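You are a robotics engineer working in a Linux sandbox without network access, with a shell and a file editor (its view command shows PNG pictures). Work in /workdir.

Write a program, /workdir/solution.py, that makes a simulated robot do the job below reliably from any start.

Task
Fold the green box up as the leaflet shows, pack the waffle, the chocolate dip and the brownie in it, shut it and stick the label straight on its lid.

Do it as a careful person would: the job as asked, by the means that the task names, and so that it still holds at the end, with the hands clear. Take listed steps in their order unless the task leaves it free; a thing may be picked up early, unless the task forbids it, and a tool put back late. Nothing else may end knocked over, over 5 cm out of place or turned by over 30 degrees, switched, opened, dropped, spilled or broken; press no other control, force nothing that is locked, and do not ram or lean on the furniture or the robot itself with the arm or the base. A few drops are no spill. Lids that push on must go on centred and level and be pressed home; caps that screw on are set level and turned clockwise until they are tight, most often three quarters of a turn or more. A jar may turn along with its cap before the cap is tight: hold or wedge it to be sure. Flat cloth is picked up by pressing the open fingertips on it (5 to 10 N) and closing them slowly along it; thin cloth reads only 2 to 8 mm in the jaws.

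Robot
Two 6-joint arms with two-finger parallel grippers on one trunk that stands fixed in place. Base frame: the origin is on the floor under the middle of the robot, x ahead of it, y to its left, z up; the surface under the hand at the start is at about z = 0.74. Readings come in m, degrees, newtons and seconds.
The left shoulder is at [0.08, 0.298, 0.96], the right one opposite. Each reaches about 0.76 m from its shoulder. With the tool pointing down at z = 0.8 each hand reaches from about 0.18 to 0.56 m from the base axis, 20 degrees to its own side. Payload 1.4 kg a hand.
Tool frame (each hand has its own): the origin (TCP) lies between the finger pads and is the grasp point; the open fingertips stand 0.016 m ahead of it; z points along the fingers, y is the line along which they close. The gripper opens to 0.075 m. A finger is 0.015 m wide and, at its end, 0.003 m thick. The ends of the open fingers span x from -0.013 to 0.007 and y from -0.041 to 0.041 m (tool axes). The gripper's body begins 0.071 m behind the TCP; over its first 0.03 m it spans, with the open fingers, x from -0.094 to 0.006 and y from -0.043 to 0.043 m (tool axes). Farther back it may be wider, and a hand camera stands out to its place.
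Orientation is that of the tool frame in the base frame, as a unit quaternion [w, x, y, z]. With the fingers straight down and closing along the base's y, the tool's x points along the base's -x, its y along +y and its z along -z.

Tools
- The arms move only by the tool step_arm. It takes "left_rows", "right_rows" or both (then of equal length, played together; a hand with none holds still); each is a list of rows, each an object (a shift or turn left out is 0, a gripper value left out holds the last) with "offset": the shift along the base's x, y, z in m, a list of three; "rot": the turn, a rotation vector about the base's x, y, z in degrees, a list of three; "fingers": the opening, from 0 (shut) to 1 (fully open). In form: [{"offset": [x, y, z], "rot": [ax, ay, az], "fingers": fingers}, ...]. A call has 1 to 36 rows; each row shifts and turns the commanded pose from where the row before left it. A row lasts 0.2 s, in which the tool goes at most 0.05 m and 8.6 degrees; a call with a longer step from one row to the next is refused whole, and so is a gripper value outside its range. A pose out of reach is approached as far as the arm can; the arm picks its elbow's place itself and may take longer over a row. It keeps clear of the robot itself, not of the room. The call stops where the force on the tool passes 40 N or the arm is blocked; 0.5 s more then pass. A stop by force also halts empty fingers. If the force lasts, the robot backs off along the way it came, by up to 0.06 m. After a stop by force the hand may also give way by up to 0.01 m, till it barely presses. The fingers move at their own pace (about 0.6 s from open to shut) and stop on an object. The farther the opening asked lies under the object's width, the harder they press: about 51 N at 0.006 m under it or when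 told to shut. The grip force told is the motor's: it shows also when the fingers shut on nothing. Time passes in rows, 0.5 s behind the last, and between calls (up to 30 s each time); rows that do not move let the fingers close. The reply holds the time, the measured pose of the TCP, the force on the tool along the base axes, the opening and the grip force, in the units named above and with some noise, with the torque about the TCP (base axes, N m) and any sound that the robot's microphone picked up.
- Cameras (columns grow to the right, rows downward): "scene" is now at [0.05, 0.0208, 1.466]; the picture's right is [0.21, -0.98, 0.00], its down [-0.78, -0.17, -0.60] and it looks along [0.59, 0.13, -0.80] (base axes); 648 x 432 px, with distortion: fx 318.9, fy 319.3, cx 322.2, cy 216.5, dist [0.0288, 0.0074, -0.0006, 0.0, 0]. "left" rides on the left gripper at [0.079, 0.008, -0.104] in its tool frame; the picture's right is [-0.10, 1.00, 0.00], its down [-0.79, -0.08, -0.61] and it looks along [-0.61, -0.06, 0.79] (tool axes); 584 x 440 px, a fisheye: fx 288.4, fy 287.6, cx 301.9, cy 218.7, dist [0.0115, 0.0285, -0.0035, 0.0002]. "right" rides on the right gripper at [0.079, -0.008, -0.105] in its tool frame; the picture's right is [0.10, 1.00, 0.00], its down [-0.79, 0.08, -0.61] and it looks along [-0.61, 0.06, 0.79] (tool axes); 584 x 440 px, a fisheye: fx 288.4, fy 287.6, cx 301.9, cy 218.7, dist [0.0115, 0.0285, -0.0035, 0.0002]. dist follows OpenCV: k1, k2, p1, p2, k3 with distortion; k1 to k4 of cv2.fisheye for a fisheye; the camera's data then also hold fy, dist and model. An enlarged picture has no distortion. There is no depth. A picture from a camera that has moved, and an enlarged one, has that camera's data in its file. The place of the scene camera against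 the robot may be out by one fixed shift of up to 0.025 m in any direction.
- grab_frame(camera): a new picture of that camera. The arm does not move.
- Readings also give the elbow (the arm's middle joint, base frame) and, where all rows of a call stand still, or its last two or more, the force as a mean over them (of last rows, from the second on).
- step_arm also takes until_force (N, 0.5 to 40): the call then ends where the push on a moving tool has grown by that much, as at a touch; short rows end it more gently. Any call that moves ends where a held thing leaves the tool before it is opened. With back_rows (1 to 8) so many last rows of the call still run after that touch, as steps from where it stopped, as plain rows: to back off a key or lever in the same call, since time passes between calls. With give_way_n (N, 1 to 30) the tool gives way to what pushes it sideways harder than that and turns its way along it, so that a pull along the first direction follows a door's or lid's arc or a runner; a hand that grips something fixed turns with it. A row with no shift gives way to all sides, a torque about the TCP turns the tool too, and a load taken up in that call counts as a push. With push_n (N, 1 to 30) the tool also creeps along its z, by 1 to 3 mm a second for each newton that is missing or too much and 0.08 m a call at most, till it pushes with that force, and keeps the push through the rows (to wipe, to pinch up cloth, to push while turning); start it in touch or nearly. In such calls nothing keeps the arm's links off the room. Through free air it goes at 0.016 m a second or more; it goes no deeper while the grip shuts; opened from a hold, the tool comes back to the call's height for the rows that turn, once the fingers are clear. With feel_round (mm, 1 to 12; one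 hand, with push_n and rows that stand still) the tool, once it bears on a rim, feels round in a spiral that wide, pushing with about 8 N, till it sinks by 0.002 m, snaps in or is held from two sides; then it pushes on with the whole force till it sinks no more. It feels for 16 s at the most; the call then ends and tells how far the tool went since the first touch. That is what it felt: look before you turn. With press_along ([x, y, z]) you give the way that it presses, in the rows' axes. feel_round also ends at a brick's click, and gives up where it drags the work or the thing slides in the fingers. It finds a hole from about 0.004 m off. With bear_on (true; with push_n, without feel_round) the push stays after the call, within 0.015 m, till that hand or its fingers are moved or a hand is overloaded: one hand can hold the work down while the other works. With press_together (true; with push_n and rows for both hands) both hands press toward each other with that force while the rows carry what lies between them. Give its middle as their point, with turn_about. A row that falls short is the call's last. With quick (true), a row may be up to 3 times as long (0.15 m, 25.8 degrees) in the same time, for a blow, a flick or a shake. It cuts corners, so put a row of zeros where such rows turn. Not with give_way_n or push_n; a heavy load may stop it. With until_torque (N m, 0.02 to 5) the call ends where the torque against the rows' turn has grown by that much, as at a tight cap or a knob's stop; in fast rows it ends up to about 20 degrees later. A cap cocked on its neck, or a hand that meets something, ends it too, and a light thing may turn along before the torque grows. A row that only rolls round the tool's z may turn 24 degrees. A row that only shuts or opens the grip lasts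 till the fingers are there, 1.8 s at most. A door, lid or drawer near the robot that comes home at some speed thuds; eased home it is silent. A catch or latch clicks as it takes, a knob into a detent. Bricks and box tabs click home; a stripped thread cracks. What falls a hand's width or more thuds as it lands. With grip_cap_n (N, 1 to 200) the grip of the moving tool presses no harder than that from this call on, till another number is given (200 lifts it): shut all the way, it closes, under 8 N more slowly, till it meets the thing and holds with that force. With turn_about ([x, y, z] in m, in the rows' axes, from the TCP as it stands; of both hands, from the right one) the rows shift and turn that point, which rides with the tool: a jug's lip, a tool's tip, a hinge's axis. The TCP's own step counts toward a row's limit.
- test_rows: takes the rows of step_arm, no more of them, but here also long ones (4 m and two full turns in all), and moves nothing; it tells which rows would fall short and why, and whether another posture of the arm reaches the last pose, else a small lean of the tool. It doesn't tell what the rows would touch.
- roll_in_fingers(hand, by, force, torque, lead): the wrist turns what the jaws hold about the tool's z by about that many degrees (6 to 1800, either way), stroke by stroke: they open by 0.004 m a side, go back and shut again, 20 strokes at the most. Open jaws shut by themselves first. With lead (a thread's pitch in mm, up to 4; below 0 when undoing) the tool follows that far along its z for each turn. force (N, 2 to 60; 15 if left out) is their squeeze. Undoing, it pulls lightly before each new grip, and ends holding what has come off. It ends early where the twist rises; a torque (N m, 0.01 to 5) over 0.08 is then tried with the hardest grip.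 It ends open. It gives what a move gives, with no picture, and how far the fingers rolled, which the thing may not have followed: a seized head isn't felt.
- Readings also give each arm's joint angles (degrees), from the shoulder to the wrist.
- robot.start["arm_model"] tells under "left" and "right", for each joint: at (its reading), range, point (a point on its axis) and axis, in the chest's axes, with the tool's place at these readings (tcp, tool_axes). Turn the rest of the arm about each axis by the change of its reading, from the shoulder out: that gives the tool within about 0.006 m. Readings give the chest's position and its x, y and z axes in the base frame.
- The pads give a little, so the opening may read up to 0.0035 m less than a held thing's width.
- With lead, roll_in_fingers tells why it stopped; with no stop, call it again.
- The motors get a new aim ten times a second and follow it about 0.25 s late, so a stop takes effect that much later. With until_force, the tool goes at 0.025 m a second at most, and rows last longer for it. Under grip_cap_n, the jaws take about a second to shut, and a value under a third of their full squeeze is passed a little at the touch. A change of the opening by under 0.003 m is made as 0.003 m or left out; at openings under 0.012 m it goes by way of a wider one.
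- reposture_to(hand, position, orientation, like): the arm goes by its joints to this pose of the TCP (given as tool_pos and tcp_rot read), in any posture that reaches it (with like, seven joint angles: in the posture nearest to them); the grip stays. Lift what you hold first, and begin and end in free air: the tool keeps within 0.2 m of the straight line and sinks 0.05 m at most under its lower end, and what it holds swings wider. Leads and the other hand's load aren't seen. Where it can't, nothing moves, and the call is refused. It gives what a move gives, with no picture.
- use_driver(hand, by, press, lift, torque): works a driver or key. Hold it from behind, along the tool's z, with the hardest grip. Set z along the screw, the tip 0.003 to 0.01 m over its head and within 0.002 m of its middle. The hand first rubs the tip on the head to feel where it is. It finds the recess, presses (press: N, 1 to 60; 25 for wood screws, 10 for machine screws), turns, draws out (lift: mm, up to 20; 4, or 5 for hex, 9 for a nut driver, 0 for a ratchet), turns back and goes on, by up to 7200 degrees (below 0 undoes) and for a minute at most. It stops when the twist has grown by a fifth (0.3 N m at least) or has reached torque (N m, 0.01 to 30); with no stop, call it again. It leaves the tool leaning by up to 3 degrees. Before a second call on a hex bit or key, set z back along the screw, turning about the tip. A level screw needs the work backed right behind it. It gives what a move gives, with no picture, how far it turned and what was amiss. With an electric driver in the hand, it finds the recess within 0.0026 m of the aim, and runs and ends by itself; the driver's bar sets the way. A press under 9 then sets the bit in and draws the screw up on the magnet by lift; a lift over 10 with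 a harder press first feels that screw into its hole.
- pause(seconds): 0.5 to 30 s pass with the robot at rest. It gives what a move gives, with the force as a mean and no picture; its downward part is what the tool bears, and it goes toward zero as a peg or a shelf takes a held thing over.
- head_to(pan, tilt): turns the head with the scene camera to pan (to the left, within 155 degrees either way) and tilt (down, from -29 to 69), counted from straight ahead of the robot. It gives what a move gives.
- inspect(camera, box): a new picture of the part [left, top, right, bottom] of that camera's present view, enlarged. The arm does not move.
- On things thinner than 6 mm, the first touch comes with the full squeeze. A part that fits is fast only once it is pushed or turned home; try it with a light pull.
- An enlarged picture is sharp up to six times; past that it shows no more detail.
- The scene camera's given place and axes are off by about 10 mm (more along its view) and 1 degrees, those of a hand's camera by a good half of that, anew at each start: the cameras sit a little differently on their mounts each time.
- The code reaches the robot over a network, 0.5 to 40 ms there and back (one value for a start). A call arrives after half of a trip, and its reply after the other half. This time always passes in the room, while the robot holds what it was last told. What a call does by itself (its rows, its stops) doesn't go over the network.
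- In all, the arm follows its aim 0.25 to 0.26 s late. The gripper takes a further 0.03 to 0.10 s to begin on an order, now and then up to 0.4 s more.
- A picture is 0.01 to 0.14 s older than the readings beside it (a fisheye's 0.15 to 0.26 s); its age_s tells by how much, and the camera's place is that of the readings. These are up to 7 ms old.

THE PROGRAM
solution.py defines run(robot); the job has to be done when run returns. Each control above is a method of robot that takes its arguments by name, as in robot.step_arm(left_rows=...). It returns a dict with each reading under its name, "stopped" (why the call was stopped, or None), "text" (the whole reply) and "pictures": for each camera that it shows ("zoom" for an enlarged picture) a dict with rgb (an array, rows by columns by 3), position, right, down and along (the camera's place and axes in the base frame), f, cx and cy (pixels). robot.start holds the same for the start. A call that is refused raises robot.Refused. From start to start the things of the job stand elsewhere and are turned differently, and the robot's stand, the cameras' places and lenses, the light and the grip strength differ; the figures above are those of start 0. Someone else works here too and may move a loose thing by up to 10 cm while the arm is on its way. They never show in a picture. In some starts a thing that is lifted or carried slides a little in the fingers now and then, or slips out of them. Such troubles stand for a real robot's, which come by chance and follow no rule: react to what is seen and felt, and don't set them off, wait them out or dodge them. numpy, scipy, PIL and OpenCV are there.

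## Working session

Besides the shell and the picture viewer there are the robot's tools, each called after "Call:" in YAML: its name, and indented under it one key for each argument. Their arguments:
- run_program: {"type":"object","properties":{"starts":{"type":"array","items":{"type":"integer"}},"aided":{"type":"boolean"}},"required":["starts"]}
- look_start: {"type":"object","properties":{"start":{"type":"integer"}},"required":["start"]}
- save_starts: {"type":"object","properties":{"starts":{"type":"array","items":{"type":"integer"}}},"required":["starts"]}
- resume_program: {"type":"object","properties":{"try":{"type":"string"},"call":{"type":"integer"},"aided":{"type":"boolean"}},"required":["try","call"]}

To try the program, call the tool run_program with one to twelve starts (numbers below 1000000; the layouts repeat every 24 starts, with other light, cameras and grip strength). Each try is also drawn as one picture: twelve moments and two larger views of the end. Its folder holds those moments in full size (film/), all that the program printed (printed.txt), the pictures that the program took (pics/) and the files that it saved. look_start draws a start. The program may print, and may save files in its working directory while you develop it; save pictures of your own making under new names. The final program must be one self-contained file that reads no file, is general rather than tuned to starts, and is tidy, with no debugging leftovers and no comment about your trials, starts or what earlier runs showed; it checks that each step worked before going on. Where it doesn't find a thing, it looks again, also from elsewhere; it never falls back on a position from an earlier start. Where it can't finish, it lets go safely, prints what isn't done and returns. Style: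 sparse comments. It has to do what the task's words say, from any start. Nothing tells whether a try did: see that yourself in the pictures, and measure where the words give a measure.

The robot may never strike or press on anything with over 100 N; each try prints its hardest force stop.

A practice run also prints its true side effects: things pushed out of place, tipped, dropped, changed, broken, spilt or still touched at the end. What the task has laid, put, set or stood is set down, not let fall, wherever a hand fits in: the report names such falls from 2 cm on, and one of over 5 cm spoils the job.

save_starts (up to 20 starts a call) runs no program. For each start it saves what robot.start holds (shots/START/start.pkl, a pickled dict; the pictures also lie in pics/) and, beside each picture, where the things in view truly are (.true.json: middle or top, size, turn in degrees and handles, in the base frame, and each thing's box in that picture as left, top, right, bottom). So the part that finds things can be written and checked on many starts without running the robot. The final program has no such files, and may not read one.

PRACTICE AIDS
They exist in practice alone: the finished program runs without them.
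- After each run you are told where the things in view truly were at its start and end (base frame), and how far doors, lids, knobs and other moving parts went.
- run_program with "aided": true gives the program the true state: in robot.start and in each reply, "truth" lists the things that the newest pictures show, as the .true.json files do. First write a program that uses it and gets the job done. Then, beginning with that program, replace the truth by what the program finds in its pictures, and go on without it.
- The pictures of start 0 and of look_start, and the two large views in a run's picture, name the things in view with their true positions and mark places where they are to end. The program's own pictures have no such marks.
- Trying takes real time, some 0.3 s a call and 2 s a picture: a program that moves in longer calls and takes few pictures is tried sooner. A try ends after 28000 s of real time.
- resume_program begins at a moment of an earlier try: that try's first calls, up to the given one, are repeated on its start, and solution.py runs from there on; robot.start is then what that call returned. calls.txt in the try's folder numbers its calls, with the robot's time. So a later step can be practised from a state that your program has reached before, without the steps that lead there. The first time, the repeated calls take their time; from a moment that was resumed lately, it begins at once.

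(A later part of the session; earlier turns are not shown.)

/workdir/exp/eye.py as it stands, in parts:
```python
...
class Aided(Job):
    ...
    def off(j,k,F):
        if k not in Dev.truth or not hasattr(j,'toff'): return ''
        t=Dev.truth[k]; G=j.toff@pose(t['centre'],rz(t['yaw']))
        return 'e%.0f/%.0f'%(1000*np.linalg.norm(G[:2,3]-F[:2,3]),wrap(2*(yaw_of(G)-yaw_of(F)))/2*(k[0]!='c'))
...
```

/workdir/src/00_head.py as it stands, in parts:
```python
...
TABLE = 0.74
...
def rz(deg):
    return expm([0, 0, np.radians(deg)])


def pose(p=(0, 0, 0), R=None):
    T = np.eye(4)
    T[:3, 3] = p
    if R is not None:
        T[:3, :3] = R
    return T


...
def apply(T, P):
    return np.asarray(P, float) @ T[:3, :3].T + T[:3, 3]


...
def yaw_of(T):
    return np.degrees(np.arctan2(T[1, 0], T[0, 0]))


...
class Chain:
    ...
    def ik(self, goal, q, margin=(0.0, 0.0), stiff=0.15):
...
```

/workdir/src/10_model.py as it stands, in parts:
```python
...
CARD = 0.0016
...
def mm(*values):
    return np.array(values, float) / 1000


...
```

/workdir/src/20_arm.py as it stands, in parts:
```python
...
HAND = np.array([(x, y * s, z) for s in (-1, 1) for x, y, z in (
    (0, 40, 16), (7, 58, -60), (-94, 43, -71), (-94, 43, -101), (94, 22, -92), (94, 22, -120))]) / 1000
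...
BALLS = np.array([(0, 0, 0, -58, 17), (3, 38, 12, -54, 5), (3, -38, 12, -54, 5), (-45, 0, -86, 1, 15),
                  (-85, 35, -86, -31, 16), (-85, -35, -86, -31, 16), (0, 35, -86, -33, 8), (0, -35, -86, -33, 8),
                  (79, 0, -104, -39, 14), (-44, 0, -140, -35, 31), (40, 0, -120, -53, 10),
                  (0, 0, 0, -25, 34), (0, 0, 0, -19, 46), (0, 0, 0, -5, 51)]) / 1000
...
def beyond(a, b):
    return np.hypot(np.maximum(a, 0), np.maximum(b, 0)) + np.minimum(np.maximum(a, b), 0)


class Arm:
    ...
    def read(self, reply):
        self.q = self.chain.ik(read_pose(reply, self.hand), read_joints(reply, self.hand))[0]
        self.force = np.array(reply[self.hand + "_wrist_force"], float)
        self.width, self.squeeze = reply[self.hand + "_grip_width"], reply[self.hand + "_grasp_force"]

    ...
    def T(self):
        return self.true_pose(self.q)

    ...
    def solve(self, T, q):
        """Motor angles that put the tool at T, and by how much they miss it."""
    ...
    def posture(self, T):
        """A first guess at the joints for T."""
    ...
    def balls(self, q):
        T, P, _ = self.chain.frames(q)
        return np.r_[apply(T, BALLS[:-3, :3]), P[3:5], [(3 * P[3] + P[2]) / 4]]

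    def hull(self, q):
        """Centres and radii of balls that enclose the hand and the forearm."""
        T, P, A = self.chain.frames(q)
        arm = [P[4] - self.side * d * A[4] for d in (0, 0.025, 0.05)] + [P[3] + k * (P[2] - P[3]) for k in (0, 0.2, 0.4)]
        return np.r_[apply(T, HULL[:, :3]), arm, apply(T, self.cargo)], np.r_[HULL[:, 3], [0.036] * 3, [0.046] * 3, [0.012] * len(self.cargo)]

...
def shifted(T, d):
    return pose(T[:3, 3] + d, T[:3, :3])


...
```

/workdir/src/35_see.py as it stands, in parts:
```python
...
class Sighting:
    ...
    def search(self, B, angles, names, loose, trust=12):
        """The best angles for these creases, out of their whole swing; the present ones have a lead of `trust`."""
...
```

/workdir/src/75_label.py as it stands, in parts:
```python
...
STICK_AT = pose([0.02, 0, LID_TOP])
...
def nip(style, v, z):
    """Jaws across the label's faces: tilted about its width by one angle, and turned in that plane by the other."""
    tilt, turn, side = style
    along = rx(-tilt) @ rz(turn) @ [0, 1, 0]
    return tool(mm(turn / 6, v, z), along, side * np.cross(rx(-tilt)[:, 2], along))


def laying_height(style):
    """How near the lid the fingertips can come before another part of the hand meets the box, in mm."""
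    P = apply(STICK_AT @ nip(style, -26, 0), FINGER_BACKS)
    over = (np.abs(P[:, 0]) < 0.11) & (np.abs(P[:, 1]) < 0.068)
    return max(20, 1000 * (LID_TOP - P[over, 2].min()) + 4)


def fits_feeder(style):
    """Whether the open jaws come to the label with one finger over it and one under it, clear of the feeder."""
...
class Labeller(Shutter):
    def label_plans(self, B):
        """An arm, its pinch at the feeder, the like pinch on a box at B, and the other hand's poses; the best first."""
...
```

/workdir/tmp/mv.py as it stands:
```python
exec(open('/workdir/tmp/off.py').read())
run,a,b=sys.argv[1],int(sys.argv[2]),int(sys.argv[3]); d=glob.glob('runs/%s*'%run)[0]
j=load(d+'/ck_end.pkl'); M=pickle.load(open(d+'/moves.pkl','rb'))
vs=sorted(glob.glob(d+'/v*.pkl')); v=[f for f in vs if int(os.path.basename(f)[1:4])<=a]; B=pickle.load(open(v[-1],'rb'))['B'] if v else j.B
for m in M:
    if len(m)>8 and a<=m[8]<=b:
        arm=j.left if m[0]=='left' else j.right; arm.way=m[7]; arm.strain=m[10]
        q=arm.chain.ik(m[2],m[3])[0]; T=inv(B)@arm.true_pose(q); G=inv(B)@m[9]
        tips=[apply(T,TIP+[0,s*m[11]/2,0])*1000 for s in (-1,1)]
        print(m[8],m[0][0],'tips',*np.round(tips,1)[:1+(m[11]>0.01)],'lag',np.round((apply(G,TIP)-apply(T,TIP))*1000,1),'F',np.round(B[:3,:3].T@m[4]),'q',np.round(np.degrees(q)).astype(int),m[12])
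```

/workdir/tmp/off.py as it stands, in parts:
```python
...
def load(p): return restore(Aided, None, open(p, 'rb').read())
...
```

```bash
cd /workdir && python3 tmp/mv.py 086_start79 369 382 | cut -c1-170;  python3 tmp/mv.py 086_start79 400 412 | grep " l " | cut -c1-170; python3 tmp/mv.py 086_start79 459 473 | cut -c1-170; grep -a -n "missed the back" runs/08[3-6]_*/log.txt | cut -c1-80; grep -a "places" runs/086_*/log.txt | cut -c1-120
```

```text
370 l tips [-76.2 100.9  66.9] [-120.8  100.7   70.8] lag [ 1.5  5.5 -2.8] F [-0.  1.  1.] q [10 57 53 63 96 10]  oF18
371 l tips [-76.8  98.4  54.7] [-121.4   98.4   58.7] lag [2.1 7.9 9.4] F [-1. -2.  0.] q [10 59 53 63 96 10]  oF18
372 l tips [-76.1 100.9  61. ] [-120.6  100.9   65. ] lag [1.4 5.4 3.1] F [-1. -5. -0.] q [10 59 51 64 96 10]  oF18
373 l tips [-76.3 100.9  60.9] [-120.8  101.    65. ] lag [1.5 5.3 3.1] F [-0. -3. -1.] q [10 59 51 64 96 10]  oF19
374 l tips [-75.4 105.2  60.7] [-119.9  105.1   64.7] lag [0.7 1.2 3.4] F [-0. -4.  1.] q [10 59 51 63 96 10]  oF20
375 l tips [-76.6 100.6  29.5] [-121.1  100.7   33.5] lag [2.  5.1 4.6] F [-1.  1.  0.] q [10 60 56 57 96 10]  oF19
376 l tips [-76.7  99.7  26.2] [-121.2   99.6   30.3] lag [2.1 6.1 7.8] F [-2. -5.  0.] q [10 61 56 57 96 11]  oF19
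377 l tips [-77.2  97.   28.3] [-121.7   96.9   32.5] lag [2.6 8.8 5.7] F [-2. -6.  1.] q [10 61 56 59 96 11]  oF20
378 l tips [-77.   97.4  29.5] [-121.5   97.4   33.7] lag [2.4 8.3 4.5] F [-2. -4. -0.] q [10 60 56 59 96 11]  oF20
379 l tips [-77.   97.4  29.5] [-121.5   97.4   33.7] lag [2.4 8.3 4.5] F [-1. -4. -0.] q [10 60 56 59 96 11]  oF19
380 l tips [-78.7  87.5  22.3] [-123.1   87.5   26.8] lag [1.7 9.9 7. ] F [ 1.  4. -0.] q [10 61 57 59 96 11]  oF19
381 l tips [-72.5  87.4  21.7] [-128.9   87.4   27.4] lag [ 1.5 10.   7. ] F [1. 4. 0.] q [10 61 58 59 96 11]  oF19
382 l tips [-66.6  95.   88.1] [-123.1   94.8   93.2] lag [ 1.2 -2.4  0.5] F [-1.  0.  1.] q [10 55 53 66 96 11]  oF18
401 l tips [-74.9 102.5  66.5] [-119.4  102.3   70.1] lag [-0.2  4.8 -3.3] F [-0. -1.  2.] q [10 58 52 63 95 11]  oF22
402 l tips [-76.4 100.3  54.9] [-120.9  100.2   58.7] lag [1.3 7.  8.3] F [-0. -1.  1.] q [10 59 53 63 96 11]  oF21
403 l tips [-76.   99.4  59.2] [-120.5   99.3   63.1] lag [0.9 7.9 3.9] F [-2. -6. -0.] q [10 59 51 64 96 11]  oF21
404 l tips [-77.7  99.6  59.2] [-122.2   99.5   63.6] lag [2.6 7.7 3.6] F [-0. -3.  0.] q [10 59 52 64 96 11]  oF22
405 l tips [-77.5 100.   59.6] [-122.    99.8   63.8] lag [2.4 7.3 3.3] F [-1. -5. -0.] q [10 59 51 65 96 11]  oF22
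406 l tips [-76.8  99.6  27.7] [-121.3   99.6   31.8] lag [1.8 7.  5.3] F [1. 1. 1.] q [10 61 55 58 96 11]  oF21
407 l tips [-76.9  99.2  25.1] [-121.4   99.1   29.2] lag [1.9 7.5 7.9] F [-1. -1.  2.] q [10 61 56 58 96 11]  oF22
408 l tips [-77.2  98.1  26.2] [-121.7   98.    30.3] lag [2.2 8.6 6.8] F [-1. -5.  0.] q [10 61 56 58 96 11]  oF20
409 l tips [-77.1  98.2  26.5] [-121.6   98.1   30.6] lag [2.1 8.5 6.5] F [-0. -2.  1.] q [10 61 55 59 96 11]  oF21
410 l tips [-77.   98.2  26.5] [-121.5   98.1   30.6] lag [2.  8.5 6.5] F [-0. -3.  0.] q [10 61 55 59 96 11]  oF22
411 l tips [-79.2  88.7  19.3] [-123.7   88.8   23.7] lag [2.2 9.4 7.1] F [ 1.  4. -0.] q [10 61 57 58 96 11]  oF20
412 l tips [-73.3  86.5  16. ] [-129.7   86.6   21.7] lag [ 2.3 11.6  9.7] F [-0.  5. -1.] q [10 61 58 58 96 11]  oF21
460 l tips [-75.8 102.2  63.3] [-120.4  102.2   66.9] lag [ 0.2  5.  -0.2] F [-0.  0.  1.] q [10 60 49 67 95 12]  oF24
461 l tips [-77.5  98.1  49.2] [-122.1   98.2   53.2] lag [ 1.9  9.1 13.7] F [-1. -5.  1.] q [10 62 49 67 95 12]  oF24
462 l tips [-77.3  99.   55.4] [-121.8   99.    59.4] lag [1.7 8.3 7.6] F [-0. -5.  0.] q [10 62 48 68 96 12]  oF24
463 l tips [-77.4  98.7  55.4] [-121.9   98.8   59.4] lag [1.8 8.5 7.6] F [-1. -4. -0.] q [10 62 48 68 96 12]  oF23
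464 l tips [-77.4  98.8  55.5] [-121.9   98.9   59.5] lag [1.8 8.4 7.5] F [-1. -6. -0.] q [10 62 48 68 96 12]  oF23
465 l tips [-77.3 100.   28.4] [-121.8  100.1   32.5] lag [1.8 6.6 4.5] F [ 0. -1.  0.] q [10 63 51 63 96 12]  oF23
466 l tips [-77.2 103.6  27.9] [-121.7  103.7   32.1] lag [1.7 3.1 4.9] F [-0.  0.  1.] q [10 63 51 62 96 12]  oF23
467 l tips [-76.6 104.4  28. ] [-121.1  104.4   32. ] lag [1.1 2.3 5. ] F [-1. -2.  1.] q [10 63 51 62 95 12]  oF23
468 l tips [-76.1 102.8  29.6] [-120.7  102.8   33.5] lag [0.7 3.9 3.4] F [-1. -5.  0.] q [10 63 50 63 95 12]  oF23
469 l tips [-76.1 102.8  29.6] [-120.7  102.8   33.5] lag [0.7 3.9 3.4] F [-1. -5. -0.] q [10 63 50 63 95 12]  oF22
470 l tips [-99.1 103.1  31.7] lag [2.5 3.6 3.1] F [-1. -2.  1.] q [10 63 50 63 96 13]  oF23
471 r tips [-18.9   6.9  13. ] lag [ 10.9  -3.9 -13. ] F [ 3. -2.  4.] q [ 46  52  95 -15  87  52]  oF1
472 l tips [-98.7 102.6  32. ] lag [ 0.2 -0.1 -0. ] F [ 0.  0. -0.] q [10 63 50 63 96 13]  oF6
473 l tips [-92.6 102.6  31.3] [-107.   102.4   32.8] lag [ 0.1 -0.  -0. ] F [-1. -1. -0.] q [10 63 50 63 96 13]  oF5
runs/085_start71/log.txt:120:[413] trying the jaws have missed the back ear
runs/086_start77/log.txt:69:[298] trying the jaws have missed the back ear
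runs/086_start79/log.txt:73:[379] trying the jaws have missed the back ear
runs/086_start79/log.txt:77:[410] trying the jaws have missed the back ear
runs/086_start79/log.txt:81:[440] trying the jaws have missed the back ear
runs/086_start76/log.txt:[45] places [422.  50.] [473.  30.] [438.  20.]
runs/086_start77/log.txt:[45] places [422.  95.] [473.  30.] [438.  20.]
runs/086_start78/log.txt:[45] places [422. 120.] [473.  33.] [438.  23.]
runs/086_start79/log.txt:[45] places [422. 135.] [473.  30.] [438.  20.]
runs/086_start80/log.txt:[45] places [422.  50.] [473.  30.] [438.  20.]
runs/086_start81/log.txt:[45] places [422.  50.] [473.  30.] [438.  20.]
runs/086_start82/log.txt:[45] places [422.  50.] [473.  30.] [438.  20.]
runs/086_start83/log.txt:[45] places [422.  50.] [485.  30.] [453.  20.]
runs/086_start84/log.txt:[45] places [422.  50.] [473.  30.] [438.  20.]
runs/086_start85/log.txt:[45] places [422.  65.] [473.  30.] [438.  20.]
runs/086_start86/log.txt:[45] places [422.  50.] [473.  30.] [438.  20.]
runs/086_start87/log.txt:[45] places [422.  50.] [473.  30.] [438.  20.]
```

```bash
cd /workdir && cat > tmp/jt.py <<'E'
exec(open('/workdir/tmp/off.py').read())
run,a,b,h=sys.argv[1],int(sys.argv[2]),int(sys.argv[3]),sys.argv[4]; d=glob.glob('runs/%s*'%run)[0]
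j=load(d+'/ck_end.pkl'); M=pickle.load(open(d+'/moves.pkl','rb'))
np.set_printoptions(precision=2)
for m in M:
    if len(m)>8 and a<=m[8]<=b and m[0][0]==h:
        arm=j.left if m[0]=='left' else j.right
        q=arm.chain.ik(m[2],m[3])[0]
        nxt=next((x for x in M if x[8]>m[8] and x[0]==m[0]),None)
        c=arm.chain.ik(nxt[1],q)[0]
        print(m[8],'aim-q',np.degrees(m[6]-q),'cmd-q',np.degrees(c-q),'way',m[7], 'q',np.round(np.degrees(q),1))
print(np.degrees(arm.chain.low),np.degrees(arm.chain.high))
E
python3 tmp/jt.py 086_start79 370 378 l | cut -c1-230; python3 tmp/jt.py 086_start81 82 93 l | cut -c1-230
```

```text
370 aim-q [-0.    1.93 -3.14  1.18 -0.09 -0.04] cmd-q [ 0.22  3.09 -2.31  0.53  0.71 -0.02] way [ 0.83  1.    1.   -1.    1.    0.03] q [ 9.6 57.2 53.5 62.9 95.8 10.3]
371 aim-q [-0.02  0.35 -3.1   1.42 -0.09 -0.01] cmd-q [ 0.34  3.23 -3.8   1.98  0.71  0.01] way [ 1.    1.   -1.    1.    1.    0.03] q [ 9.7 58.7 53.4 62.7 95.8 10.3]
372 aim-q [-0.05  0.03 -1.   -0.24 -0.11 -0.03] cmd-q [ 0.41  2.91 -3.55  1.8   0.69 -0.01] way [ 1.    1.   -1.    1.    1.    0.03] q [ 9.7 59.1 51.3 64.3 95.8 10.3]
373 aim-q [-0.09 -0.03 -0.9  -0.3  -0.22  0.05] cmd-q [ 0.38  2.85 -3.45  1.74  0.58  0.07] way [ 1.    1.   -1.    1.    1.    0.03] q [ 9.7 59.1 51.2 64.4 95.9 10.3]
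374 aim-q [-0.08 -0.02 -0.88  0.72 -0.19 -0.12] cmd-q [ 0.39  2.86 -3.43  0.86  0.61 -0.09] way [ 1.    1.   -1.   -1.    1.    0.03] q [ 9.7 59.1 51.2 63.4 95.9 10.4]
375 aim-q [-0.05  0.63 -2.45  1.41 -0.25  0.01] cmd-q [ 0.41  3.18 -2.72  1.16  0.54  0.57] way [ 1.    1.    1.   -1.    1.    0.74] q [ 9.8 60.2 56.4 57.4 96.  10.4]
376 aim-q [-0.05  0.21 -2.48  1.37 -0.3  -0.24] cmd-q [ 0.41  3.09 -3.73  2.13  0.5   0.32] way [ 1.    1.   -1.    1.    1.    0.74] q [ 9.8 60.6 56.4 57.4 96.  10.6]
377 aim-q [-0.04  0.24 -2.1   0.26 -0.28 -0.26] cmd-q [ 0.42  3.12 -4.65  2.44  0.51  0.29] way [ 1.    1.   -1.    1.    1.    0.74] q [ 9.8 60.6 56.1 58.5 96.  10.6]
378 aim-q [-0.07  0.35 -2.02  0.19 -0.3  -0.17] cmd-q [ 0.47  3.23 -4.57  2.56  0.5   0.38] way [ 1.    1.   -1.    1.    1.    0.74] q [ 9.8 60.5 56.  58.6 96.  10.6]
[-148.  -88.    2.  -88.    2. -118.] [173. 118. 175.  88. 178. 118.]
82 aim-q [ 0.11  0.01 -0.28  0.36  0.08 -0.36] cmd-q [-0.28  1.13  0.46 -0.2  -0.6   0.31] way [-1.  1.  1. -1. -1.  1.] q [-4.8 74.6 34.1 68.9 74.4 97.7]
83 aim-q [ 0.13  0.35 -0.51  0.08  0.08 -0.31] cmd-q [-0.14  1.48  0.25 -0.52 -0.59  0.35] way [-0.58  1.    1.   -1.   -0.99  1.  ] q [-4.8 75.7 36.6 65.6 74.4 97.7]
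84 aim-q [ 0.1  -0.38  0.76  0.19  0.07 -0.26] cmd-q [-0.16  1.16  0.02 -0.4  -0.6   0.4 ] way [-0.58  1.   -1.   -1.   -0.99  1.  ] q [-4.8 76.4 35.3 65.4 74.5 97.7]
85 aim-q [ 0.16 -0.32 -0.42  0.24  0.18 -0.23] cmd-q [-0.11 -1.13  0.33 -0.36 -0.49  0.44] way [-0.58 -1.    1.   -1.   -0.99  1.  ] q [-4.8 76.4 36.5 65.4 74.4 97.6]
86 aim-q [-0.01  0.11 -0.92  1.25  0.23 -0.36] cmd-q [ 0.19 -1.08 -1.66  0.66 -0.44  0.31] way [ 1.   -1.   -1.   -1.   -0.99  1.  ] q [-4.6 75.9 37.  64.4 74.3 97.8]
87 aim-q [-0.04  0.47 -1.1   1.22  0.23 -0.25] cmd-q [ 0.27 -0.71 -2.74  1.81 -0.44  0.42] way [ 1.   -1.   -1.    1.   -0.99  1.  ] q [-4.6 75.6 37.1 64.4 74.3 97.7]
88 aim-q [-0.14  0.97 -1.03  0.76  0.14 -0.37] cmd-q [ 0.16  2.11 -0.95  0.06 -0.52  0.3 ] way [ 1.    1.    1.   -1.   -0.98  1.  ] q [-4.5 75.8 37.6 63.6 74.4 97.8]
89 aim-q [-0.11  0.58  0.85 -0.01  0.21 -0.27] cmd-q [ 0.16 -0.6  -0.69  0.6  -0.46  0.28] way [ 0.85 -1.   -1.    1.   -0.99  0.85] q [-4.5 75.6 35.3 65.5 74.3 97.7]
90 aim-q [-0.14  0.34 -0.91 -0.44  0.27 -0.3 ] cmd-q [ 0.12  1.32 -0.57  0.16 -0.4   0.26] way [ 0.85  1.    1.    1.   -0.99  0.85] q [-4.5 75.8 37.  65.9 74.3 97.7]
91 aim-q [-0.15 -0.5   1.65 -0.45  0.14 -0.37] cmd-q [ 0.12  0.88  0.71 -1.03 -0.53  0.18] way [ 0.85  1.   -1.   -1.   -0.99  0.85] q [-4.5 76.6 34.5 65.9 74.4 97.8]
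92 aim-q [-0.15 -0.5   0.12  0.34  0.25 -0.27] cmd-q [ 0.12 -1.38  0.76 -0.74 -0.42  0.28] way [ 0.85 -1.    1.   -1.   -0.99  0.85] q [-4.5 76.6 36.  65.1 74.3 97.7]
93 aim-q [-0.08 -0.28 -0.25  0.41  0.32 -0.36] cmd-q [ 0.18 -1.72  0.49  0.76 -0.34  0.2 ] way [ 0.85 -1.    1.    1.   -0.99  0.85] q [-4.6 76.4 36.4 65.  74.2 97.8]
[-148.  -88.    2.  -88.    2. -118.] [173. 118. 175.  88. 178. 118.]
```

```bash
cd /workdir && grep -a "TEXT\|STOPPED" runs/086_start79/log.txt | cut -c1-170; python3 tmp/jt.py 086_start79 200 420 l | awk 'NR%6==0' | cut -c1-120
```

```text
[210] STOPPED stopped in row 5 (right hand): the force on the tool passed its limit at 40 N (the readings are from after the stop); the commanded pose is now the measured
[358] TEXT right r3 meet the other arm; 0.023 m and 0.0
[471] STOPPED stopped in row 4 (right hand): the arm was blocked; the commanded pose is now the measured one
206 aim-q [-0.31  0.19 -0.36 -1.09  0.27 -0.31] cmd-q [-0.58  1.35  0.47 -2.32  1.43 -1.06] way [-1.  1.  1. -1.  1. -1.
213 aim-q [-0.16  0.9  -1.21 -0.1   0.06 -0.11] cmd-q [-0.07 -0.26 -0.38 -0.42  0.19  0.12] way [ 0.35 -1.    1.   -0.49
244 aim-q [-0.32 -0.   -1.2   0.29 -0.28 -0.61] cmd-q [-0.57  2.1  -1.9  -0.89  0.51 -1.28] way [-1.  1. -1. -1.  1. -1.
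250 aim-q [-0.54  1.85 -0.44 -3.43  0.55 -0.62] cmd-q [-1.38  6.61  0.   -4.58 -0.61 -1.71] way [-1.  1. -1. -1. -1. -1.
256 aim-q [-0.06  1.53 -1.09  0.77  0.31 -0.23] cmd-q [ 0.13  0.37 -1.92  1.42 -0.48  0.35] way [ 0.9  -1.   -1.    1.  
263 aim-q [-0.16  0.74 -1.79  0.18  0.37  0.06] cmd-q [ 0.5   2.21 -2.09  3.3   0.27  0.62] way [ 1.  1. -1.  1.  1.  1.
270 aim-q [ 0.02 -0.28 -0.13 -0.02 -0.21  0.03] cmd-q [ 0.68  2.11 -2.14  0.85  0.14  0.51] way [ 1.    1.   -1.    1.  
276 aim-q [ 0.15  0.48 -0.1  -0.1  -1.46 -0.1 ] cmd-q [ 1.08 -0.3  -1.73  0.66 -2.68  1.12] way [ 1. -1. -1.  1.  1.  1.
286 aim-q [-0.24  0.71 -1.49  0.25 -0.43 -0.45] cmd-q [ 0.03  1.87 -0.66 -0.4   0.36  0.3 ] way [ 1.  1.  1. -1.  1.  1.
297 aim-q [ 0.21  0.19 -0.97  0.72 -0.09 -0.05] cmd-q [ 0.07  6.87  2.2  12.82  4.87 -2.4 ] way [-0.61  1.    1.    1.  
303 aim-q [ 0.05  0.15 -0.8   0.51 -0.14 -0.18] cmd-q [-0.13  6.77  2.28 12.53  4.61 -2.48] way [-1.    0.96  0.91  1.  
327 aim-q [ 0.15  0.07 -0.52  0.25  0.37 -0.37] cmd-q [ 0.41  6.29  1.93 11.75  3.7  -2.31] way [-1.    0.66  0.3   1.  
341 aim-q [ 0.15  0.11 -1.11  1.18  0.39 -0.3 ] cmd-q [ 0.5   6.56  1.7  12.12  4.52 -1.7 ] way [ 0.26  0.83  0.65 -0.32
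370 aim-q [-0.    1.93 -3.14  1.18 -0.09 -0.04] cmd-q [ 0.22  3.09 -2.31  0.53  0.71 -0.02] way [ 0.83  1.    1.   -1.  
376 aim-q [-0.05  0.21 -2.48  1.37 -0.3  -0.24] cmd-q [ 0.41  3.09 -3.73  2.13  0.5   0.32] way [ 1.    1.   -1.    1.  
382 aim-q [ 0.08  0.92 -1.64  1.78 -0.11 -0.12] cmd-q [ 0.6   0.66 -3.21  2.93  0.68  0.63] way [ 1. -1. -1.  1.  1.  1.
402 aim-q [ 0.    0.54 -3.14  1.57  0.11 -0.12] cmd-q [ 0.24  3.41 -3.84  2.13  0.8  -0.08] way [ 0.85  1.   -1.    1.  
408 aim-q [-0.05  0.22 -2.29  0.56  0.07 -0.31] cmd-q [ 0.32  3.09 -4.84  2.75 -0.37  0.26] way [ 1.    1.   -1.    1.  
418 aim-q [ 0.22  0.59 -3.69  1.46 -0.07 -0.28] cmd-q [ 0.05  0.23 -3.44  1.22  0.89  0.47] way [-1.   -1.    1.   -1.  
```

```bash
cd /workdir && python3 tmp/mv.py 086_start79 188 213 | cut -c1-150; python3 tmp/mv.py 086_start87 221 232 | cut -c1-150
```

```text
188 l tips [-140.8  -98.7   22.9] [-165.5  -99.7    5.9] lag [ 0.8  5.1 -0.8] F [-3. -3.  8.] q [-19  27 138   6  51  -8]  oF19
189 l tips [-141.4  -97.6   22.7] [-165.9  -98.9    5.7] lag [ 1.3  4.1 -0.6] F [-5. -6. 12.] q [-19  27 138   6  51  -7]  oF20
190 l tips [-141.3  -97.6   23.1] [-165.6  -99.     5.9] lag [ 1.   4.2 -0.9] F [-5. -8. 13.] q [-19  27 138   6  50  -7]  oF19
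191 l tips [-140.8  -98.    23. ] [-165.1  -99.     5.8] lag [ 0.6  4.4 -0.8] F [-6. -7. 14.] q [-19  27 138   6  50  -8]  oF19
192 l tips [-140.6  -98.5   22.6] [-164.9  -99.5    5.4] lag [ 0.4  4.9 -0.4] F [-10.  -5.  17.] q [-19  27 138   6  50  -8]  oF19
193 l tips [-114.1  -90.2   22.5] [-139.9  -90.9    6.4] lag [14.7 -3.   6.4] F [-8. -0.  0.] q [-12  23 143  -4  55   1] feL=22 oF20
194 l tips [-115.3  -88.8   32. ] lag [  3.9  -4.7 -10.6] F [-8. -4. 12.] q [-12  21 143  -3  52   3] feL=54 oF21
195 l tips [-115.   -73.5   38.4] lag [ 3.4 -8.1 -6.1] F [-3.  3.  3.] q [ -9  34 114  35  57   6] F=26 oF20
196 l tips [-104.6  -68.6   45.7] [-128.9  -77.1   30.2] lag [ 4.4 -9.  -6.2] F [-0.  1.  0.] q [ -9  34 114  35  57   6] feL=40 oF21
197 l tips [-122.5  -72.9   76.9] [-147.   -80.2   61.2] lag [-1.7 -5.8  0.6] F [ 1.  1. -1.] q [-12  31 111  46  58   0] feL=29 F=23 oF20
198 l tips [-316.6 -185.   234. ] [-343.1 -199.   233.5] lag [-5.3 -2.7 -1.6] F [ 0.  0. -2.] q [-41   5  98  78  88 -14]  oF20
200 l tips [-125.7  -89.5   44. ] lag [ 0.4  2.1 -0.1] F [-1. -0.  2.] q [  0  27 117  37  75   1]  oF21
201 l tips [-126.5  -87.4   43.5] lag [1.2 0.  0.4] F [-1.  1. -2.] q [  0  27 117  37  75   1] feL=10 F=17 oF20
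202 l tips [-335.4 -194.5  231.3] lag [-1.1 -1.2  0.8] F [ 2. -3. -0.] q [-42   6  98  78  89 -15]  oF20
204 l tips [ -37.  -148.6    3.9] lag [2.5 5.2 2.1] F [1. 1. 2.] q [ 41  13 154  -8  93 -51]  oF21
205 l tips [ -36.2 -144.6    5.2] lag [1.6 1.2 0.8] F [-1.  0.  2.] q [ 41  13 154  -9  94 -51]  oF21
206 l tips [ -36.2 -129.8    3.8] lag [1.3 7.3 2.2] F [ 2. -2.  2.] q [ 41  15 154 -15  96 -53]  oF20
207 l tips [ -36.9 -116.4   27.1] lag [ 1.7 11.8  3.8] F [ 1. -4. -2.] q [ 38  10 150  -4  94 -55] F=40 oF20
208 l tips [-33.2 -76.1  56.1] lag [-2.4 -7.2 -7.2] F [-0. -4. -3.] q [ 35   8 144  -1  95 -58] F=84 oF19
209 l tips [-32.4 -48.8  57.8] lag [-3.6 -7.  -4. ] F [-1. -8.  1.] q [ 32  12 138   0  93 -61] F=109 oL=-2 oF21
210 l tips [-32.6 -33.7  53.2] lag [-3.9  4.2 -9. ] F [-0.  1.  1.] q [ 30  16 135   1  92 -62] F=117 feL=2 oL=-0 oF1
211 r tips [30.7 22.4 -1.5] lag [-5.  -2.5  1.5] F [ 2.  1. 18.] q [37 67 57 35 69 40] F=67 feL=10 oF2
212 l tips [-35.6 -38.4  52.8] lag [3.1 5.6 0.7] F [ 0.  2. -1.] q [ 30  15 137   1  92 -62] F=62 oF19
213 l tips [-34.7 -44.8  49.9] [-34.9 -34.   55. ] lag [2.4 6.6 1.1] F [ 1.  2. -1.] q [ 30  15 137   1  92 -62] F=67 oF19
221 l tips [-425.9 -182.5  228. ] lag [-0.3 -3.9  4.1] F [ 1. -3. -2.] q [-41   7  96  77  89 -15]  oF20
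223 l tips [ -46.9 -146.8    2.7] lag [5.2 2.1 3.3] F [0. 1. 2.] q [ 54  19 141  -2  97 -38]  oF20
224 l tips [ -41.9 -144.1    5. ] lag [ 0.1 -0.6  1. ] F [-1.  0. -1.] q [ 55  19 141  -2  98 -38]  oF19
225 l tips [ -41.7 -127.7    3. ] lag [-0.   4.1  3. ] F [ 1. -2.  3.] q [ 54  21 141  -6 100 -41]  oF20
226 l tips [ -42.7 -116.2   25.2] lag [ 0.9 10.4  5.8] F [-0. -2. -2.] q [ 51  18 137   2  98 -43] F=37 oF20
227 l tips [-43.5 -78.7  52.1] lag [ 1.7 -5.6 -3.1] F [-1. -4. -3.] q [ 47  16 132   5  99 -47] F=78 oF19
228 l tips [-41.9 -49.9  56. ] lag [ 0.1 -7.  -2.2] F [-2. -7.  1.] q [ 44  19 127   6  98 -50] F=105 oL=-1 tL=1 oF21
229 l tips [-41.5 -32.9  49.8] lag [-0.3  2.4 -5.6] F [-0.  0.  1.] q [ 42  22 124   5  97 -52] F=122 feL=1 oL=-0 oF1
230 r tips [29.8 21.1 -2.7] lag [-1.5 -2.5  2.7] F [ 0.  0. 17.] q [27 58 76 30 63 31]  oF1
231 l tips [-41.  -31.8  50. ] lag [-0.2 -0.1 -0.2] F [-0. -1.  1.] q [ 42  22 124   6  97 -52]  oF17
232 l tips [-41.9 -41.6  45.9] [-41.8 -30.7  50.8] lag [0.6 4.2 1.4] F [-1. -1.  1.] q [ 42  22 124   7  96 -52] F=122 oF18
```

```bash
cd /workdir && cat > tmp/coll.py <<'E'
exec(open('/workdir/tmp/off.py').read())
import re
for d in sorted(glob.glob('runs/08[56]_*')):
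    j=load(d+'/ck_end.pkl'); M=pickle.load(open(d+'/moves.pkl','rb'))
    L=open(d+'/log.txt',errors='ignore').read()
    a=re.search(r'CKPT wall20 call (\d+)',L)
    if not a: continue
    a=int(a[1]); st=[int(x) for x in re.findall(r'\[(\d+)\] STOPPED[^\n]*40 N',L)]
    q={}; out=[]
    for m in M:
        if len(m)<9: continue
        arm=j.left if m[0]=='left' else j.right
        q[m[0]]=m[6] if m[0]=='left' else arm.chain.ik(m[2],m[3])[0]
        if a<m[8]<a+16 and m[0]=='left' and 'right' in q:
            (c1,r1),(c2,r2)=j.left.hull(q['left']),j.right.hull(q['right'])
            D=np.linalg.norm(c1[:,None]-c2,axis=-1)-r1[:,None]-r2
            i,k=np.unravel_index(D.argmin(),D.shape)
            if D.min()<0.03: out.append('%d%s:%.0f(%d,%d)%s'%(m[8],'*' if m[8] in st else '',D.min()*1000,i,k,re.search(r'oF(\d+)',m[12])[0] if 'oF' in m[12] else ''))
    print(d[-11:],' '.join(out[:7]))
E
OMP_NUM_THREADS=1 python3 tmp/coll.py | cut -c1-200
```

```text
085_start64 
085_start65 355:23(14,14) 356:23(14,14) 357:23(14,14) 358:23(14,14) 359:23(14,14)
085_start67 209:26(1,5) 210:26(1,5) 211:26(1,5) 212:26(1,5)
085_start68 
085_start69 175:18(14,15) 176:13(14,14) 177:13(14,14) 178:13(14,14) 179:13(14,14) 180:13(14,14) 181:20(14,15)
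085_start70 
085_start71 296:28(14,14) 297:22(14,14) 298:22(14,14) 299:22(14,14) 300:22(14,14) 301:22(14,14) 302:30(14,14)
085_start72 163:30(14,14) 164:22(14,14) 165:22(14,14) 166:22(14,14) 167:22(14,14) 168:22(14,14)
085_start73 173:30(14,14) 174:24(14,14) 175:24(14,14) 176:24(14,14) 177:24(14,14) 178:24(14,14)
085_start74 240:23(14,14) 241:23(14,14) 242:23(14,14) 243:23(14,14) 244:23(14,14)
085_start75 210:24(14,14) 211:24(14,14) 212:24(14,14) 213:24(14,14) 214:24(14,14)
086_start76 242:28(20,21)oF21 243:28(20,21)oF19 244:28(20,21)oF20 245:28(20,21)oF20
086_start77 149:26(14,14)oF19 150:26(14,14)oF20 151:26(14,14)oF19 152:26(14,14)oF21 153:26(14,14)oF20
086_start78 154:28(14,14)oF18 155:21(14,14)oF17 156:21(14,14)oF18 157:21(14,14)oF18 158:21(14,14)oF18 159:21(14,14)oF20 160:30(14,14)oF19
086_start79 
086_start80 186:27(20,21)oF19 187:24(20,21)oF20 188:24(20,21)oF18 189:24(20,21)oF18 190:24(20,21)oF18 191:24(20,21)oF19 192:28(20,21)oF20
086_start81 213:26(20,21)oF20 214:22(14,14)oF20 215:22(14,14)oF19 216:22(14,14)oF19 217:22(14,14)oF20
086_start82 150:26(14,14)oF22 151:26(14,14)oF20 152:26(14,14)oF20 153:26(14,14)oF20 154:26(14,14)oF21
086_start83 129:25(20,21)oF20 130:17(14,14)oF21 131:17(14,14)oF20 132:17(14,14)oF18 133:17(14,14)oF19 134:17(14,14)oF20 135:26(20,21)oF20
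086_start84 206:27(20,21)oF19 207:21(14,14)oF20 208:21(14,14)oF18 209:21(14,14)oF19 210:21(14,14)oF19 211:28(20,21)oF20
086_start85 264:27(14,14)oF23 265:27(14,14)oF21 266:27(14,14)oF22 267:27(14,14)oF21
086_start86 175:29(20,21)oF18 176:22(1,5)oF19 177:22(1,5)oF18 178:22(1,5)oF19 179:22(1,5)oF18 180:22(1,5)oF19 181:30(20,21)oF20
086_start87 
```

```bash
cd /workdir && cat tmp/off.py; cat > tmp/lab83.py <<'E'
exec(open('/workdir/tmp/off.py').read())
import time
j=load('runs/086_start83/ck_end.pkl')
print(j.B[:2,3],yaw_of(j.B),j.label[:2,3],yaw_of(j.label))
for x in (0.425,0.438,0.453,0.468):
  for y in (-0.01,0.02,0.05):
    print(x,y,[ (lambda p:'%d%s'%(len(p),(p[0][0].hand[0],p[0][1],p[0][2]) if p else ''))(j.label_plans(pose([x,y,TABLE+CARD],rz(yaw)))) for yaw in (-98,-90,-82)])
E
OMP_NUM_THREADS=1 timeout 500 python3 tmp/lab83.py; grep -a "label plan" runs/08[3-6]_*/log.txt | cut -c1-100
```

```text
# offline helpers: exec(open('tmp/off.py').read())
import glob, pickle, os, sys
os.chdir('/workdir/tmp')
for f in sorted(glob.glob('/workdir/src/*.py')) + ['/workdir/exp/dev.py', '/workdir/exp/aid.py']: exec(open(f).read())
os.chdir('/workdir')
def load(p): return restore(Aided, None, open(p, 'rb').read())
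def boxpts(x0, x1, y0, y1, z0, z1, d=8):
    g = np.stack(np.meshgrid(*[np.linspace(a, b, max(2, int((b - a) / d) + 1)) for a, b in ((x0, x1), (y0, y1), (z0, z1))]), -1).reshape(-1, 3)
    return g[np.any((g == g.min(0)) | (g == g.max(0)), 1)]
def hand_parts(h):
    parts = {}
    for s, n in ((-1, 'f-'), (1, 'f+')):
        P = []
        for z in np.arange(16, -72, -3.0):
            b = 16 - z; x0 = -1 - b * 0.9; t = 3 + 0.25 * b
            for x in np.linspace(x0, 7, int((7 - x0) / 4) + 2):
                P += [(x, s * h, z), (x, s * min(h + t, max(43, h + 3.5)), z)]
        parts[n] = np.array(P)
    parts['body'] = np.r_[boxpts(-94, 6, -43, 43, -101, -71), boxpts(-78, -8, -35, 35, -200, -101)]
    parts['cam'] = np.r_[boxpts(66, 94, -22, 22, -120, -92, 6), np.linspace([0, 0, -135], [75, 0, -112], 14)]
    return {k: v / 1000 for k, v in parts.items()}
def seg_dist(P, a, b):
    t = np.clip((P - a) @ (b - a) / max((b - a) @ (b - a), 1e-12), 0, 1); return np.linalg.norm(P - a - t[:, None] * (b - a), axis=1)
def panel_dist(P, T, outline):
    Q = apply(inv(T), P); z = np.abs(Q[:, 2] + CARD / 2)
    e = np.min([seg_dist(Q[:, :2], a[:2], b[:2]) for a, b in zip(outline, np.roll(outline, -1, 0))], 0)
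    return np.hypot(z, np.where(inside(outline, Q), 0, e)) - CARD / 2
def clearance(T, h, B, angles, limit=12, skip=()):
    out = []; poses = panel_poses(B, angles)
    for n, P in hand_parts(h).items():
        P = apply(T, P); d = (P[:, 2].min() - TABLE) * 1000
        if d < limit: out.append('%s/table %.0f' % (n, d))
        for k, (_, _, _, o) in PANELS.items():
            if k in skip or apply(poses[k], o)[:, 2].max() < TABLE + 0.004: continue
            d = panel_dist(P, poses[k], o).min() * 1000
            if d < limit: out.append('%s/%s %.0f' % (n, k, d))
    return ', '.join(out)
def reach(arm, T, q=None):
    q, miss = arm.solve(T, arm.aim if q is None else q)
    m = np.degrees(np.minimum(q - arm.chain.low, arm.chain.high - q))
    return q, ('OK ' if miss < 0.001 else 'MISS%.0f ' % (miss * 1000)) + 'j%d:%.0f' % (m[3:].argmin() + 4, m[3:].min())
def draw(B, angles, hands, size=300, scale=0.75, centre=(0, 20, 90)):
    ims = []
    for ax in (np.array([[1, 0, 0], [0, 0, -1]]), np.array([[0, 1, 0], [0, 0, -1]]), np.array([[1, 0, 0], [0, -1, 0]])):
        im = np.full((size, int(size * 1.4), 3), 255, np.uint8)
        px = lambda P: np.round((apply(inv(B), P) * 1000 - centre) @ ax.T * scale + [size * 0.7, size / 2]).astype(np.int32)
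        for k, T in panel_poses(B, angles).items(): cv2.polylines(im, [px(apply(T, PANELS[k][3]))], True, (0, 140, 0))
        for c, (T, h) in zip(((200, 0, 0), (0, 0, 200)), hands):
            for n, P in hand_parts(h).items(): cv2.polylines(im, [cv2.convexHull(px(apply(T, P)))], True, c)
        ims.append(im)
    return np.hstack(ims)
HP=np.array([(0,0,0),(3,38,12),(3,-38,12),(-45,0,-86),(-85,35,-86),(-85,-35,-86),(0,35,-86),(0,-35,-86),(79,0,-104),(-44,0,-140),(40,0,-120)])/1000
GRP=np.array([0,1,1,2,3,3,4,4,5,6,7,8,9,10])
def spheres(arm,q):
    T,P,A=arm.chain.frames(q); return np.r_[apply(T,HP),P[[3,4]],[(P[3]*3+P[2])/4]]
def body_gap(arm,q):
    S=spheres(arm,q)*1000; r=np.array([-58,-54,1,-31,-33,-39,-35,-53,-25,-19,-5])[GRP]
    f=lambda dx,dz: np.where((dx>0)|(dz>0),np.hypot(np.maximum(dx,0),np.maximum(dz,0)),np.maximum(dx,dz))
    return (np.minimum(f(S[:,0]-224,S[:,2]-911),f(np.hypot(S[:,0]-65,np.abs(S[:,1])-300)-118,S[:,2]-1064))-r).min()
def arms_gap(L,ql,R,qr):
    r=np.array([17,5,15,16,8,14,31,10,34,46,51])[GRP]
    return (np.linalg.norm(spheres(L,ql)[:,None]-spheres(R,qr)[None],axis=-1)*1000-r[:,None]-r[None]).min()
def reach(arm, T, q=None):
    q, miss = arm.solve(T, arm.aim if q is None else q)
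    m = np.degrees(np.minimum(q - arm.chain.low, arm.chain.high - q)); b = body_gap(arm, q)
    return q, ('OK ' if miss < 0.001 else 'MISS%.0f ' % (miss * 1000)) + 'j%d:%.0f' % (m[1:].argmin() + 2, m[1:].min()) + (' BODY%.0f' % b if b < 40 else '')
def overhang(T,h,P,normal):
    "how far the finger (z<65) sticks out along `normal` (box frame) beyond its tip"
    Q=apply(inv(P)@T,np.r_[hand_parts(h)['f-'],hand_parts(h)['f+']])*1000; d=Q@normal
    return d[(Q[:,2]>45)&(Q[:,2]<63)].max()-d[Q[:,2]<Q[:,2].min()+6].max()
[0.5 0. ] -96.2567869796664 [ 0.4 -0.4] -56.81361910959821
0.425 -0.01 ['0', '0', "2('r', (40, 0, 1), (35, 0, 1))"]
0.425 0.02 ['0', '0', "1('r', (40, 15, 1), (42, 15, 1))"]
0.425 0.05 ['0', '0', "1('r', (40, 15, 1), (35, 15, 1))"]
0.438 -0.01 ['0', "1('r', (40, 15, 1), (35, 15, 1))", "2('r', (40, 0, 1), (35, 0, 1))"]
0.438 0.02 ['0', '0', "1('r', (40, 15, 1), (42, 15, 1))"]
0.438 0.05 ['0', '0', "1('r', (40, 15, 1), (35, 15, 1))"]
0.453 -0.01 ['0', "1('r', (40, 15, 1), (42, 15, 1))", "2('r', (40, 0, 1), (35, 0, 1))"]
0.453 0.02 ['0', "1('r', (40, 15, 1), (35, 15, 1))", "2('r', (40, 15, 1), (42, 15, 1))"]
0.453 0.05 ['0', '0', "1('r', (40, 15, 1), (35, 15, 1))"]
0.468 -0.01 ['0', "1('r', (40, 15, 1), (42, 15, 1))", "2('r', (40, 0, 1), (35, 0, 1))"]
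0.468 0.02 ['0', "1('r', (40, 15, 1), (35, 15, 1))", "2('r', (40, 15, 1), (42, 15, 1))"]
0.468 0.05 ['0', '0', "1('r', (40, 15, 1), (35, 15, 1))"]
runs/083_start62/log.txt:[906] label plan right (40, 45, 1) (42, 45, 1) 12
runs/085_start64/log.txt:[772] label plan right (60, -15, -1) (35, -15, -1) 8
runs/085_start71/log.txt:[816] label plan right (40, 45, 1) (42, 45, 1) 6
runs/086_start76/log.txt:[713] label plan right (50, -15, -1) (35, -15, -1) 6
runs/086_start77/log.txt:[674] label plan left (40, -15, 1) (35, -15, 1) 18
runs/086_start84/log.txt:[689] label plan right (40, -15, -1) (35, -15, -1) 9
runs/086_start86/log.txt:[705] label plan left (40, -75, 1) (42, -75, 1) 12
runs/086_start86/log.txt:[715] label plan left (40, -75, 1) (42, -75, 1) 12
runs/086_start87/log.txt:[671] label plan right (40, 30, 1) (42, 30, 1) 13
```

```bash
cd /workdir && cat > tmp/lab83.py <<'E'
exec(open('/workdir/tmp/off.py').read())
j=load('runs/086_start83/ck_end.pkl'); B=j.B
def why(arm,T):
    q,miss=arm.solve(T,arm.posture(T))
    if miss>0.001: return -10-1000*miss,'miss',q
    x,y,z=arm.balls(q).T
    trunk=np.minimum(beyond(x-0.224,z-0.911),beyond(np.hypot(x-0.065,np.abs(y)-0.3)-0.118,z-1.064))
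    joints=np.degrees(np.minimum(q-arm.chain.low,arm.chain.high-q))-[0,0,25,0,12,0]
    c=[(joints.min(),'j%d'%(joints.argmin()+1)),(1000*(trunk-BALLS[:,3]).min()-10,'trunk'),(1000*(z[-3:].min()-TABLE)-45,'wrist'),(1000*(apply(T,HAND[np.abs(HAND[:,2])>0.05])[:,2].min()-TABLE)-3,'table')]
    return *min(c),q
for arm in j.arms:
  for side in (1,-1):
    for turn in range(-75,76,15):
        t=[]
        for tilt in (20,30,40,50,60):
            s=(tilt,turn,side); T=j.label@nip(s,-33,2)
            w=min((why(arm,X) for X in (T,T@pose(mm(0,0,-30)),j.label@nip(s,-10,75))),key=lambda w:w[0]); t.append((w[0]-(0 if fits_feeder(s) else 500),tilt,w[1]))
        l=[]
        for tilt in (35,42,50,60):
            s=(tilt,turn,side); low=laying_height(s)
            w=min((why(arm,B@STICK_AT@nip(s,*p)) for p in ((-12,70),(-26,low),(-62,low+6))),key=lambda w:w[0]); l.append((w[0],tilt,w[1]))
        a,b=max(t),max(l)
        if min(a[0],b[0])>-45: print(arm.hand,side,turn,'take %.0f %d %s'%a,'lay %.0f %d %s'%b)
E
OMP_NUM_THREADS=1 timeout 500 python3 tmp/lab83.py; cat > tmp/laball.py <<'E'
exec(open('/workdir/tmp/off.py').read())
done=set()
for d in sorted(glob.glob('runs/08[3-6]_*'))[::-1]:
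    k=int(d.split('start')[1])%24
    if k in done or not os.path.exists(d+'/ck_choose_place.pkl'): continue
    done.add(k); j=load(d+'/ck_choose_place.pkl'); P=j.last_place
    print(k,np.round(j.label[:2,3]*1000),round(yaw_of(j.label)),np.round(P[:2,3]*1000),[len(j.label_plans(shifted(P,[dx,0,0])@pose(R=rz(t)))) for dx,t in ((0,0),(0.012,-7),(0.012,7))],flush=True)
E
OMP_NUM_THREADS=1 timeout 550 python3 tmp/laball.py
```

```text
left -1 -60 take -42 30 miss lay 15 42 j6
right 1 0 take 41 60 j3 lay -33 35 miss
right 1 15 take 27 50 j4 lay -18 35 miss
right 1 30 take -19 50 miss lay 1 35 j3
right 1 45 take -33 60 miss lay 2 42 j3
right -1 -30 take -24 30 miss lay -32 35 miss
right -1 -15 take -26 20 miss lay 28 50 j4
right -1 0 take -36 20 miss lay 44 60 j4
right -1 15 take -42 20 miss lay 41 60 j3
right -1 30 take -38 20 miss lay 26 60 j3
15 [ 387. -393.] -96 [438.  20.] [14, 12, 14]
14 [ 410. -379.] -92 [438.  20.] [13, 11, 13]
13 [ 441. -293.] -92 [438.  20.] [14, 14, 15]
12 [ 596. -385.] -109 [438.  20.] [10, 8, 11]
11 [ 429. -416.] -57 [453.  20.] [1, 0, 2]
10 [ 292. -339.] -125 [438.  20.] [9, 9, 9]
9 [ 544. -436.] -98 [438.  20.] [7, 6, 8]
8 [ 360. -456.] -66 [438.  20.] [1, 0, 2]
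7 [ 524. -221.] -92 [438.  20.] [13, 13, 14]
6 [ 304. -199.] -96 [438.  23.] [7, 6, 7]
5 [ 514. -245.] -119 [438.  20.] [18, 17, 17]
4 [ 495. -455.] -100 [438.  20.] [7, 6, 8]
3 [ 324. -371.] -102 [438.  20.] [5, 4, 5]
2 [ 387. -415.] -121 [438.  20.] [12, 11, 13]
1 [ 464. -303.] -122 [438.  20.] [19, 18, 19]
0 [ 400. -276.] -85 [438.  20.] [13, 13, 15]
23 [ 379. -309.] -74 [438.  20.] [5, 5, 6]
22 [ 337. -366.] -91 [438.  20.] [6, 6, 7]
21 [ 622. -359.] -76 [438.  20.] [5, 4, 6]
20 [ 417. -361.] -115 [438.  20.] [16, 15, 16]
19 [ 514. -450.] -100 [438.  20.] [7, 5, 8]
18 [ 462. -347.] -114 [438.  20.] [18, 16, 18]
17 [ 481. -405.] -121 [438.  20.] [10, 8, 11]
16 [ 322. -260.] -103 [438.  20.] [7, 7, 8]
```

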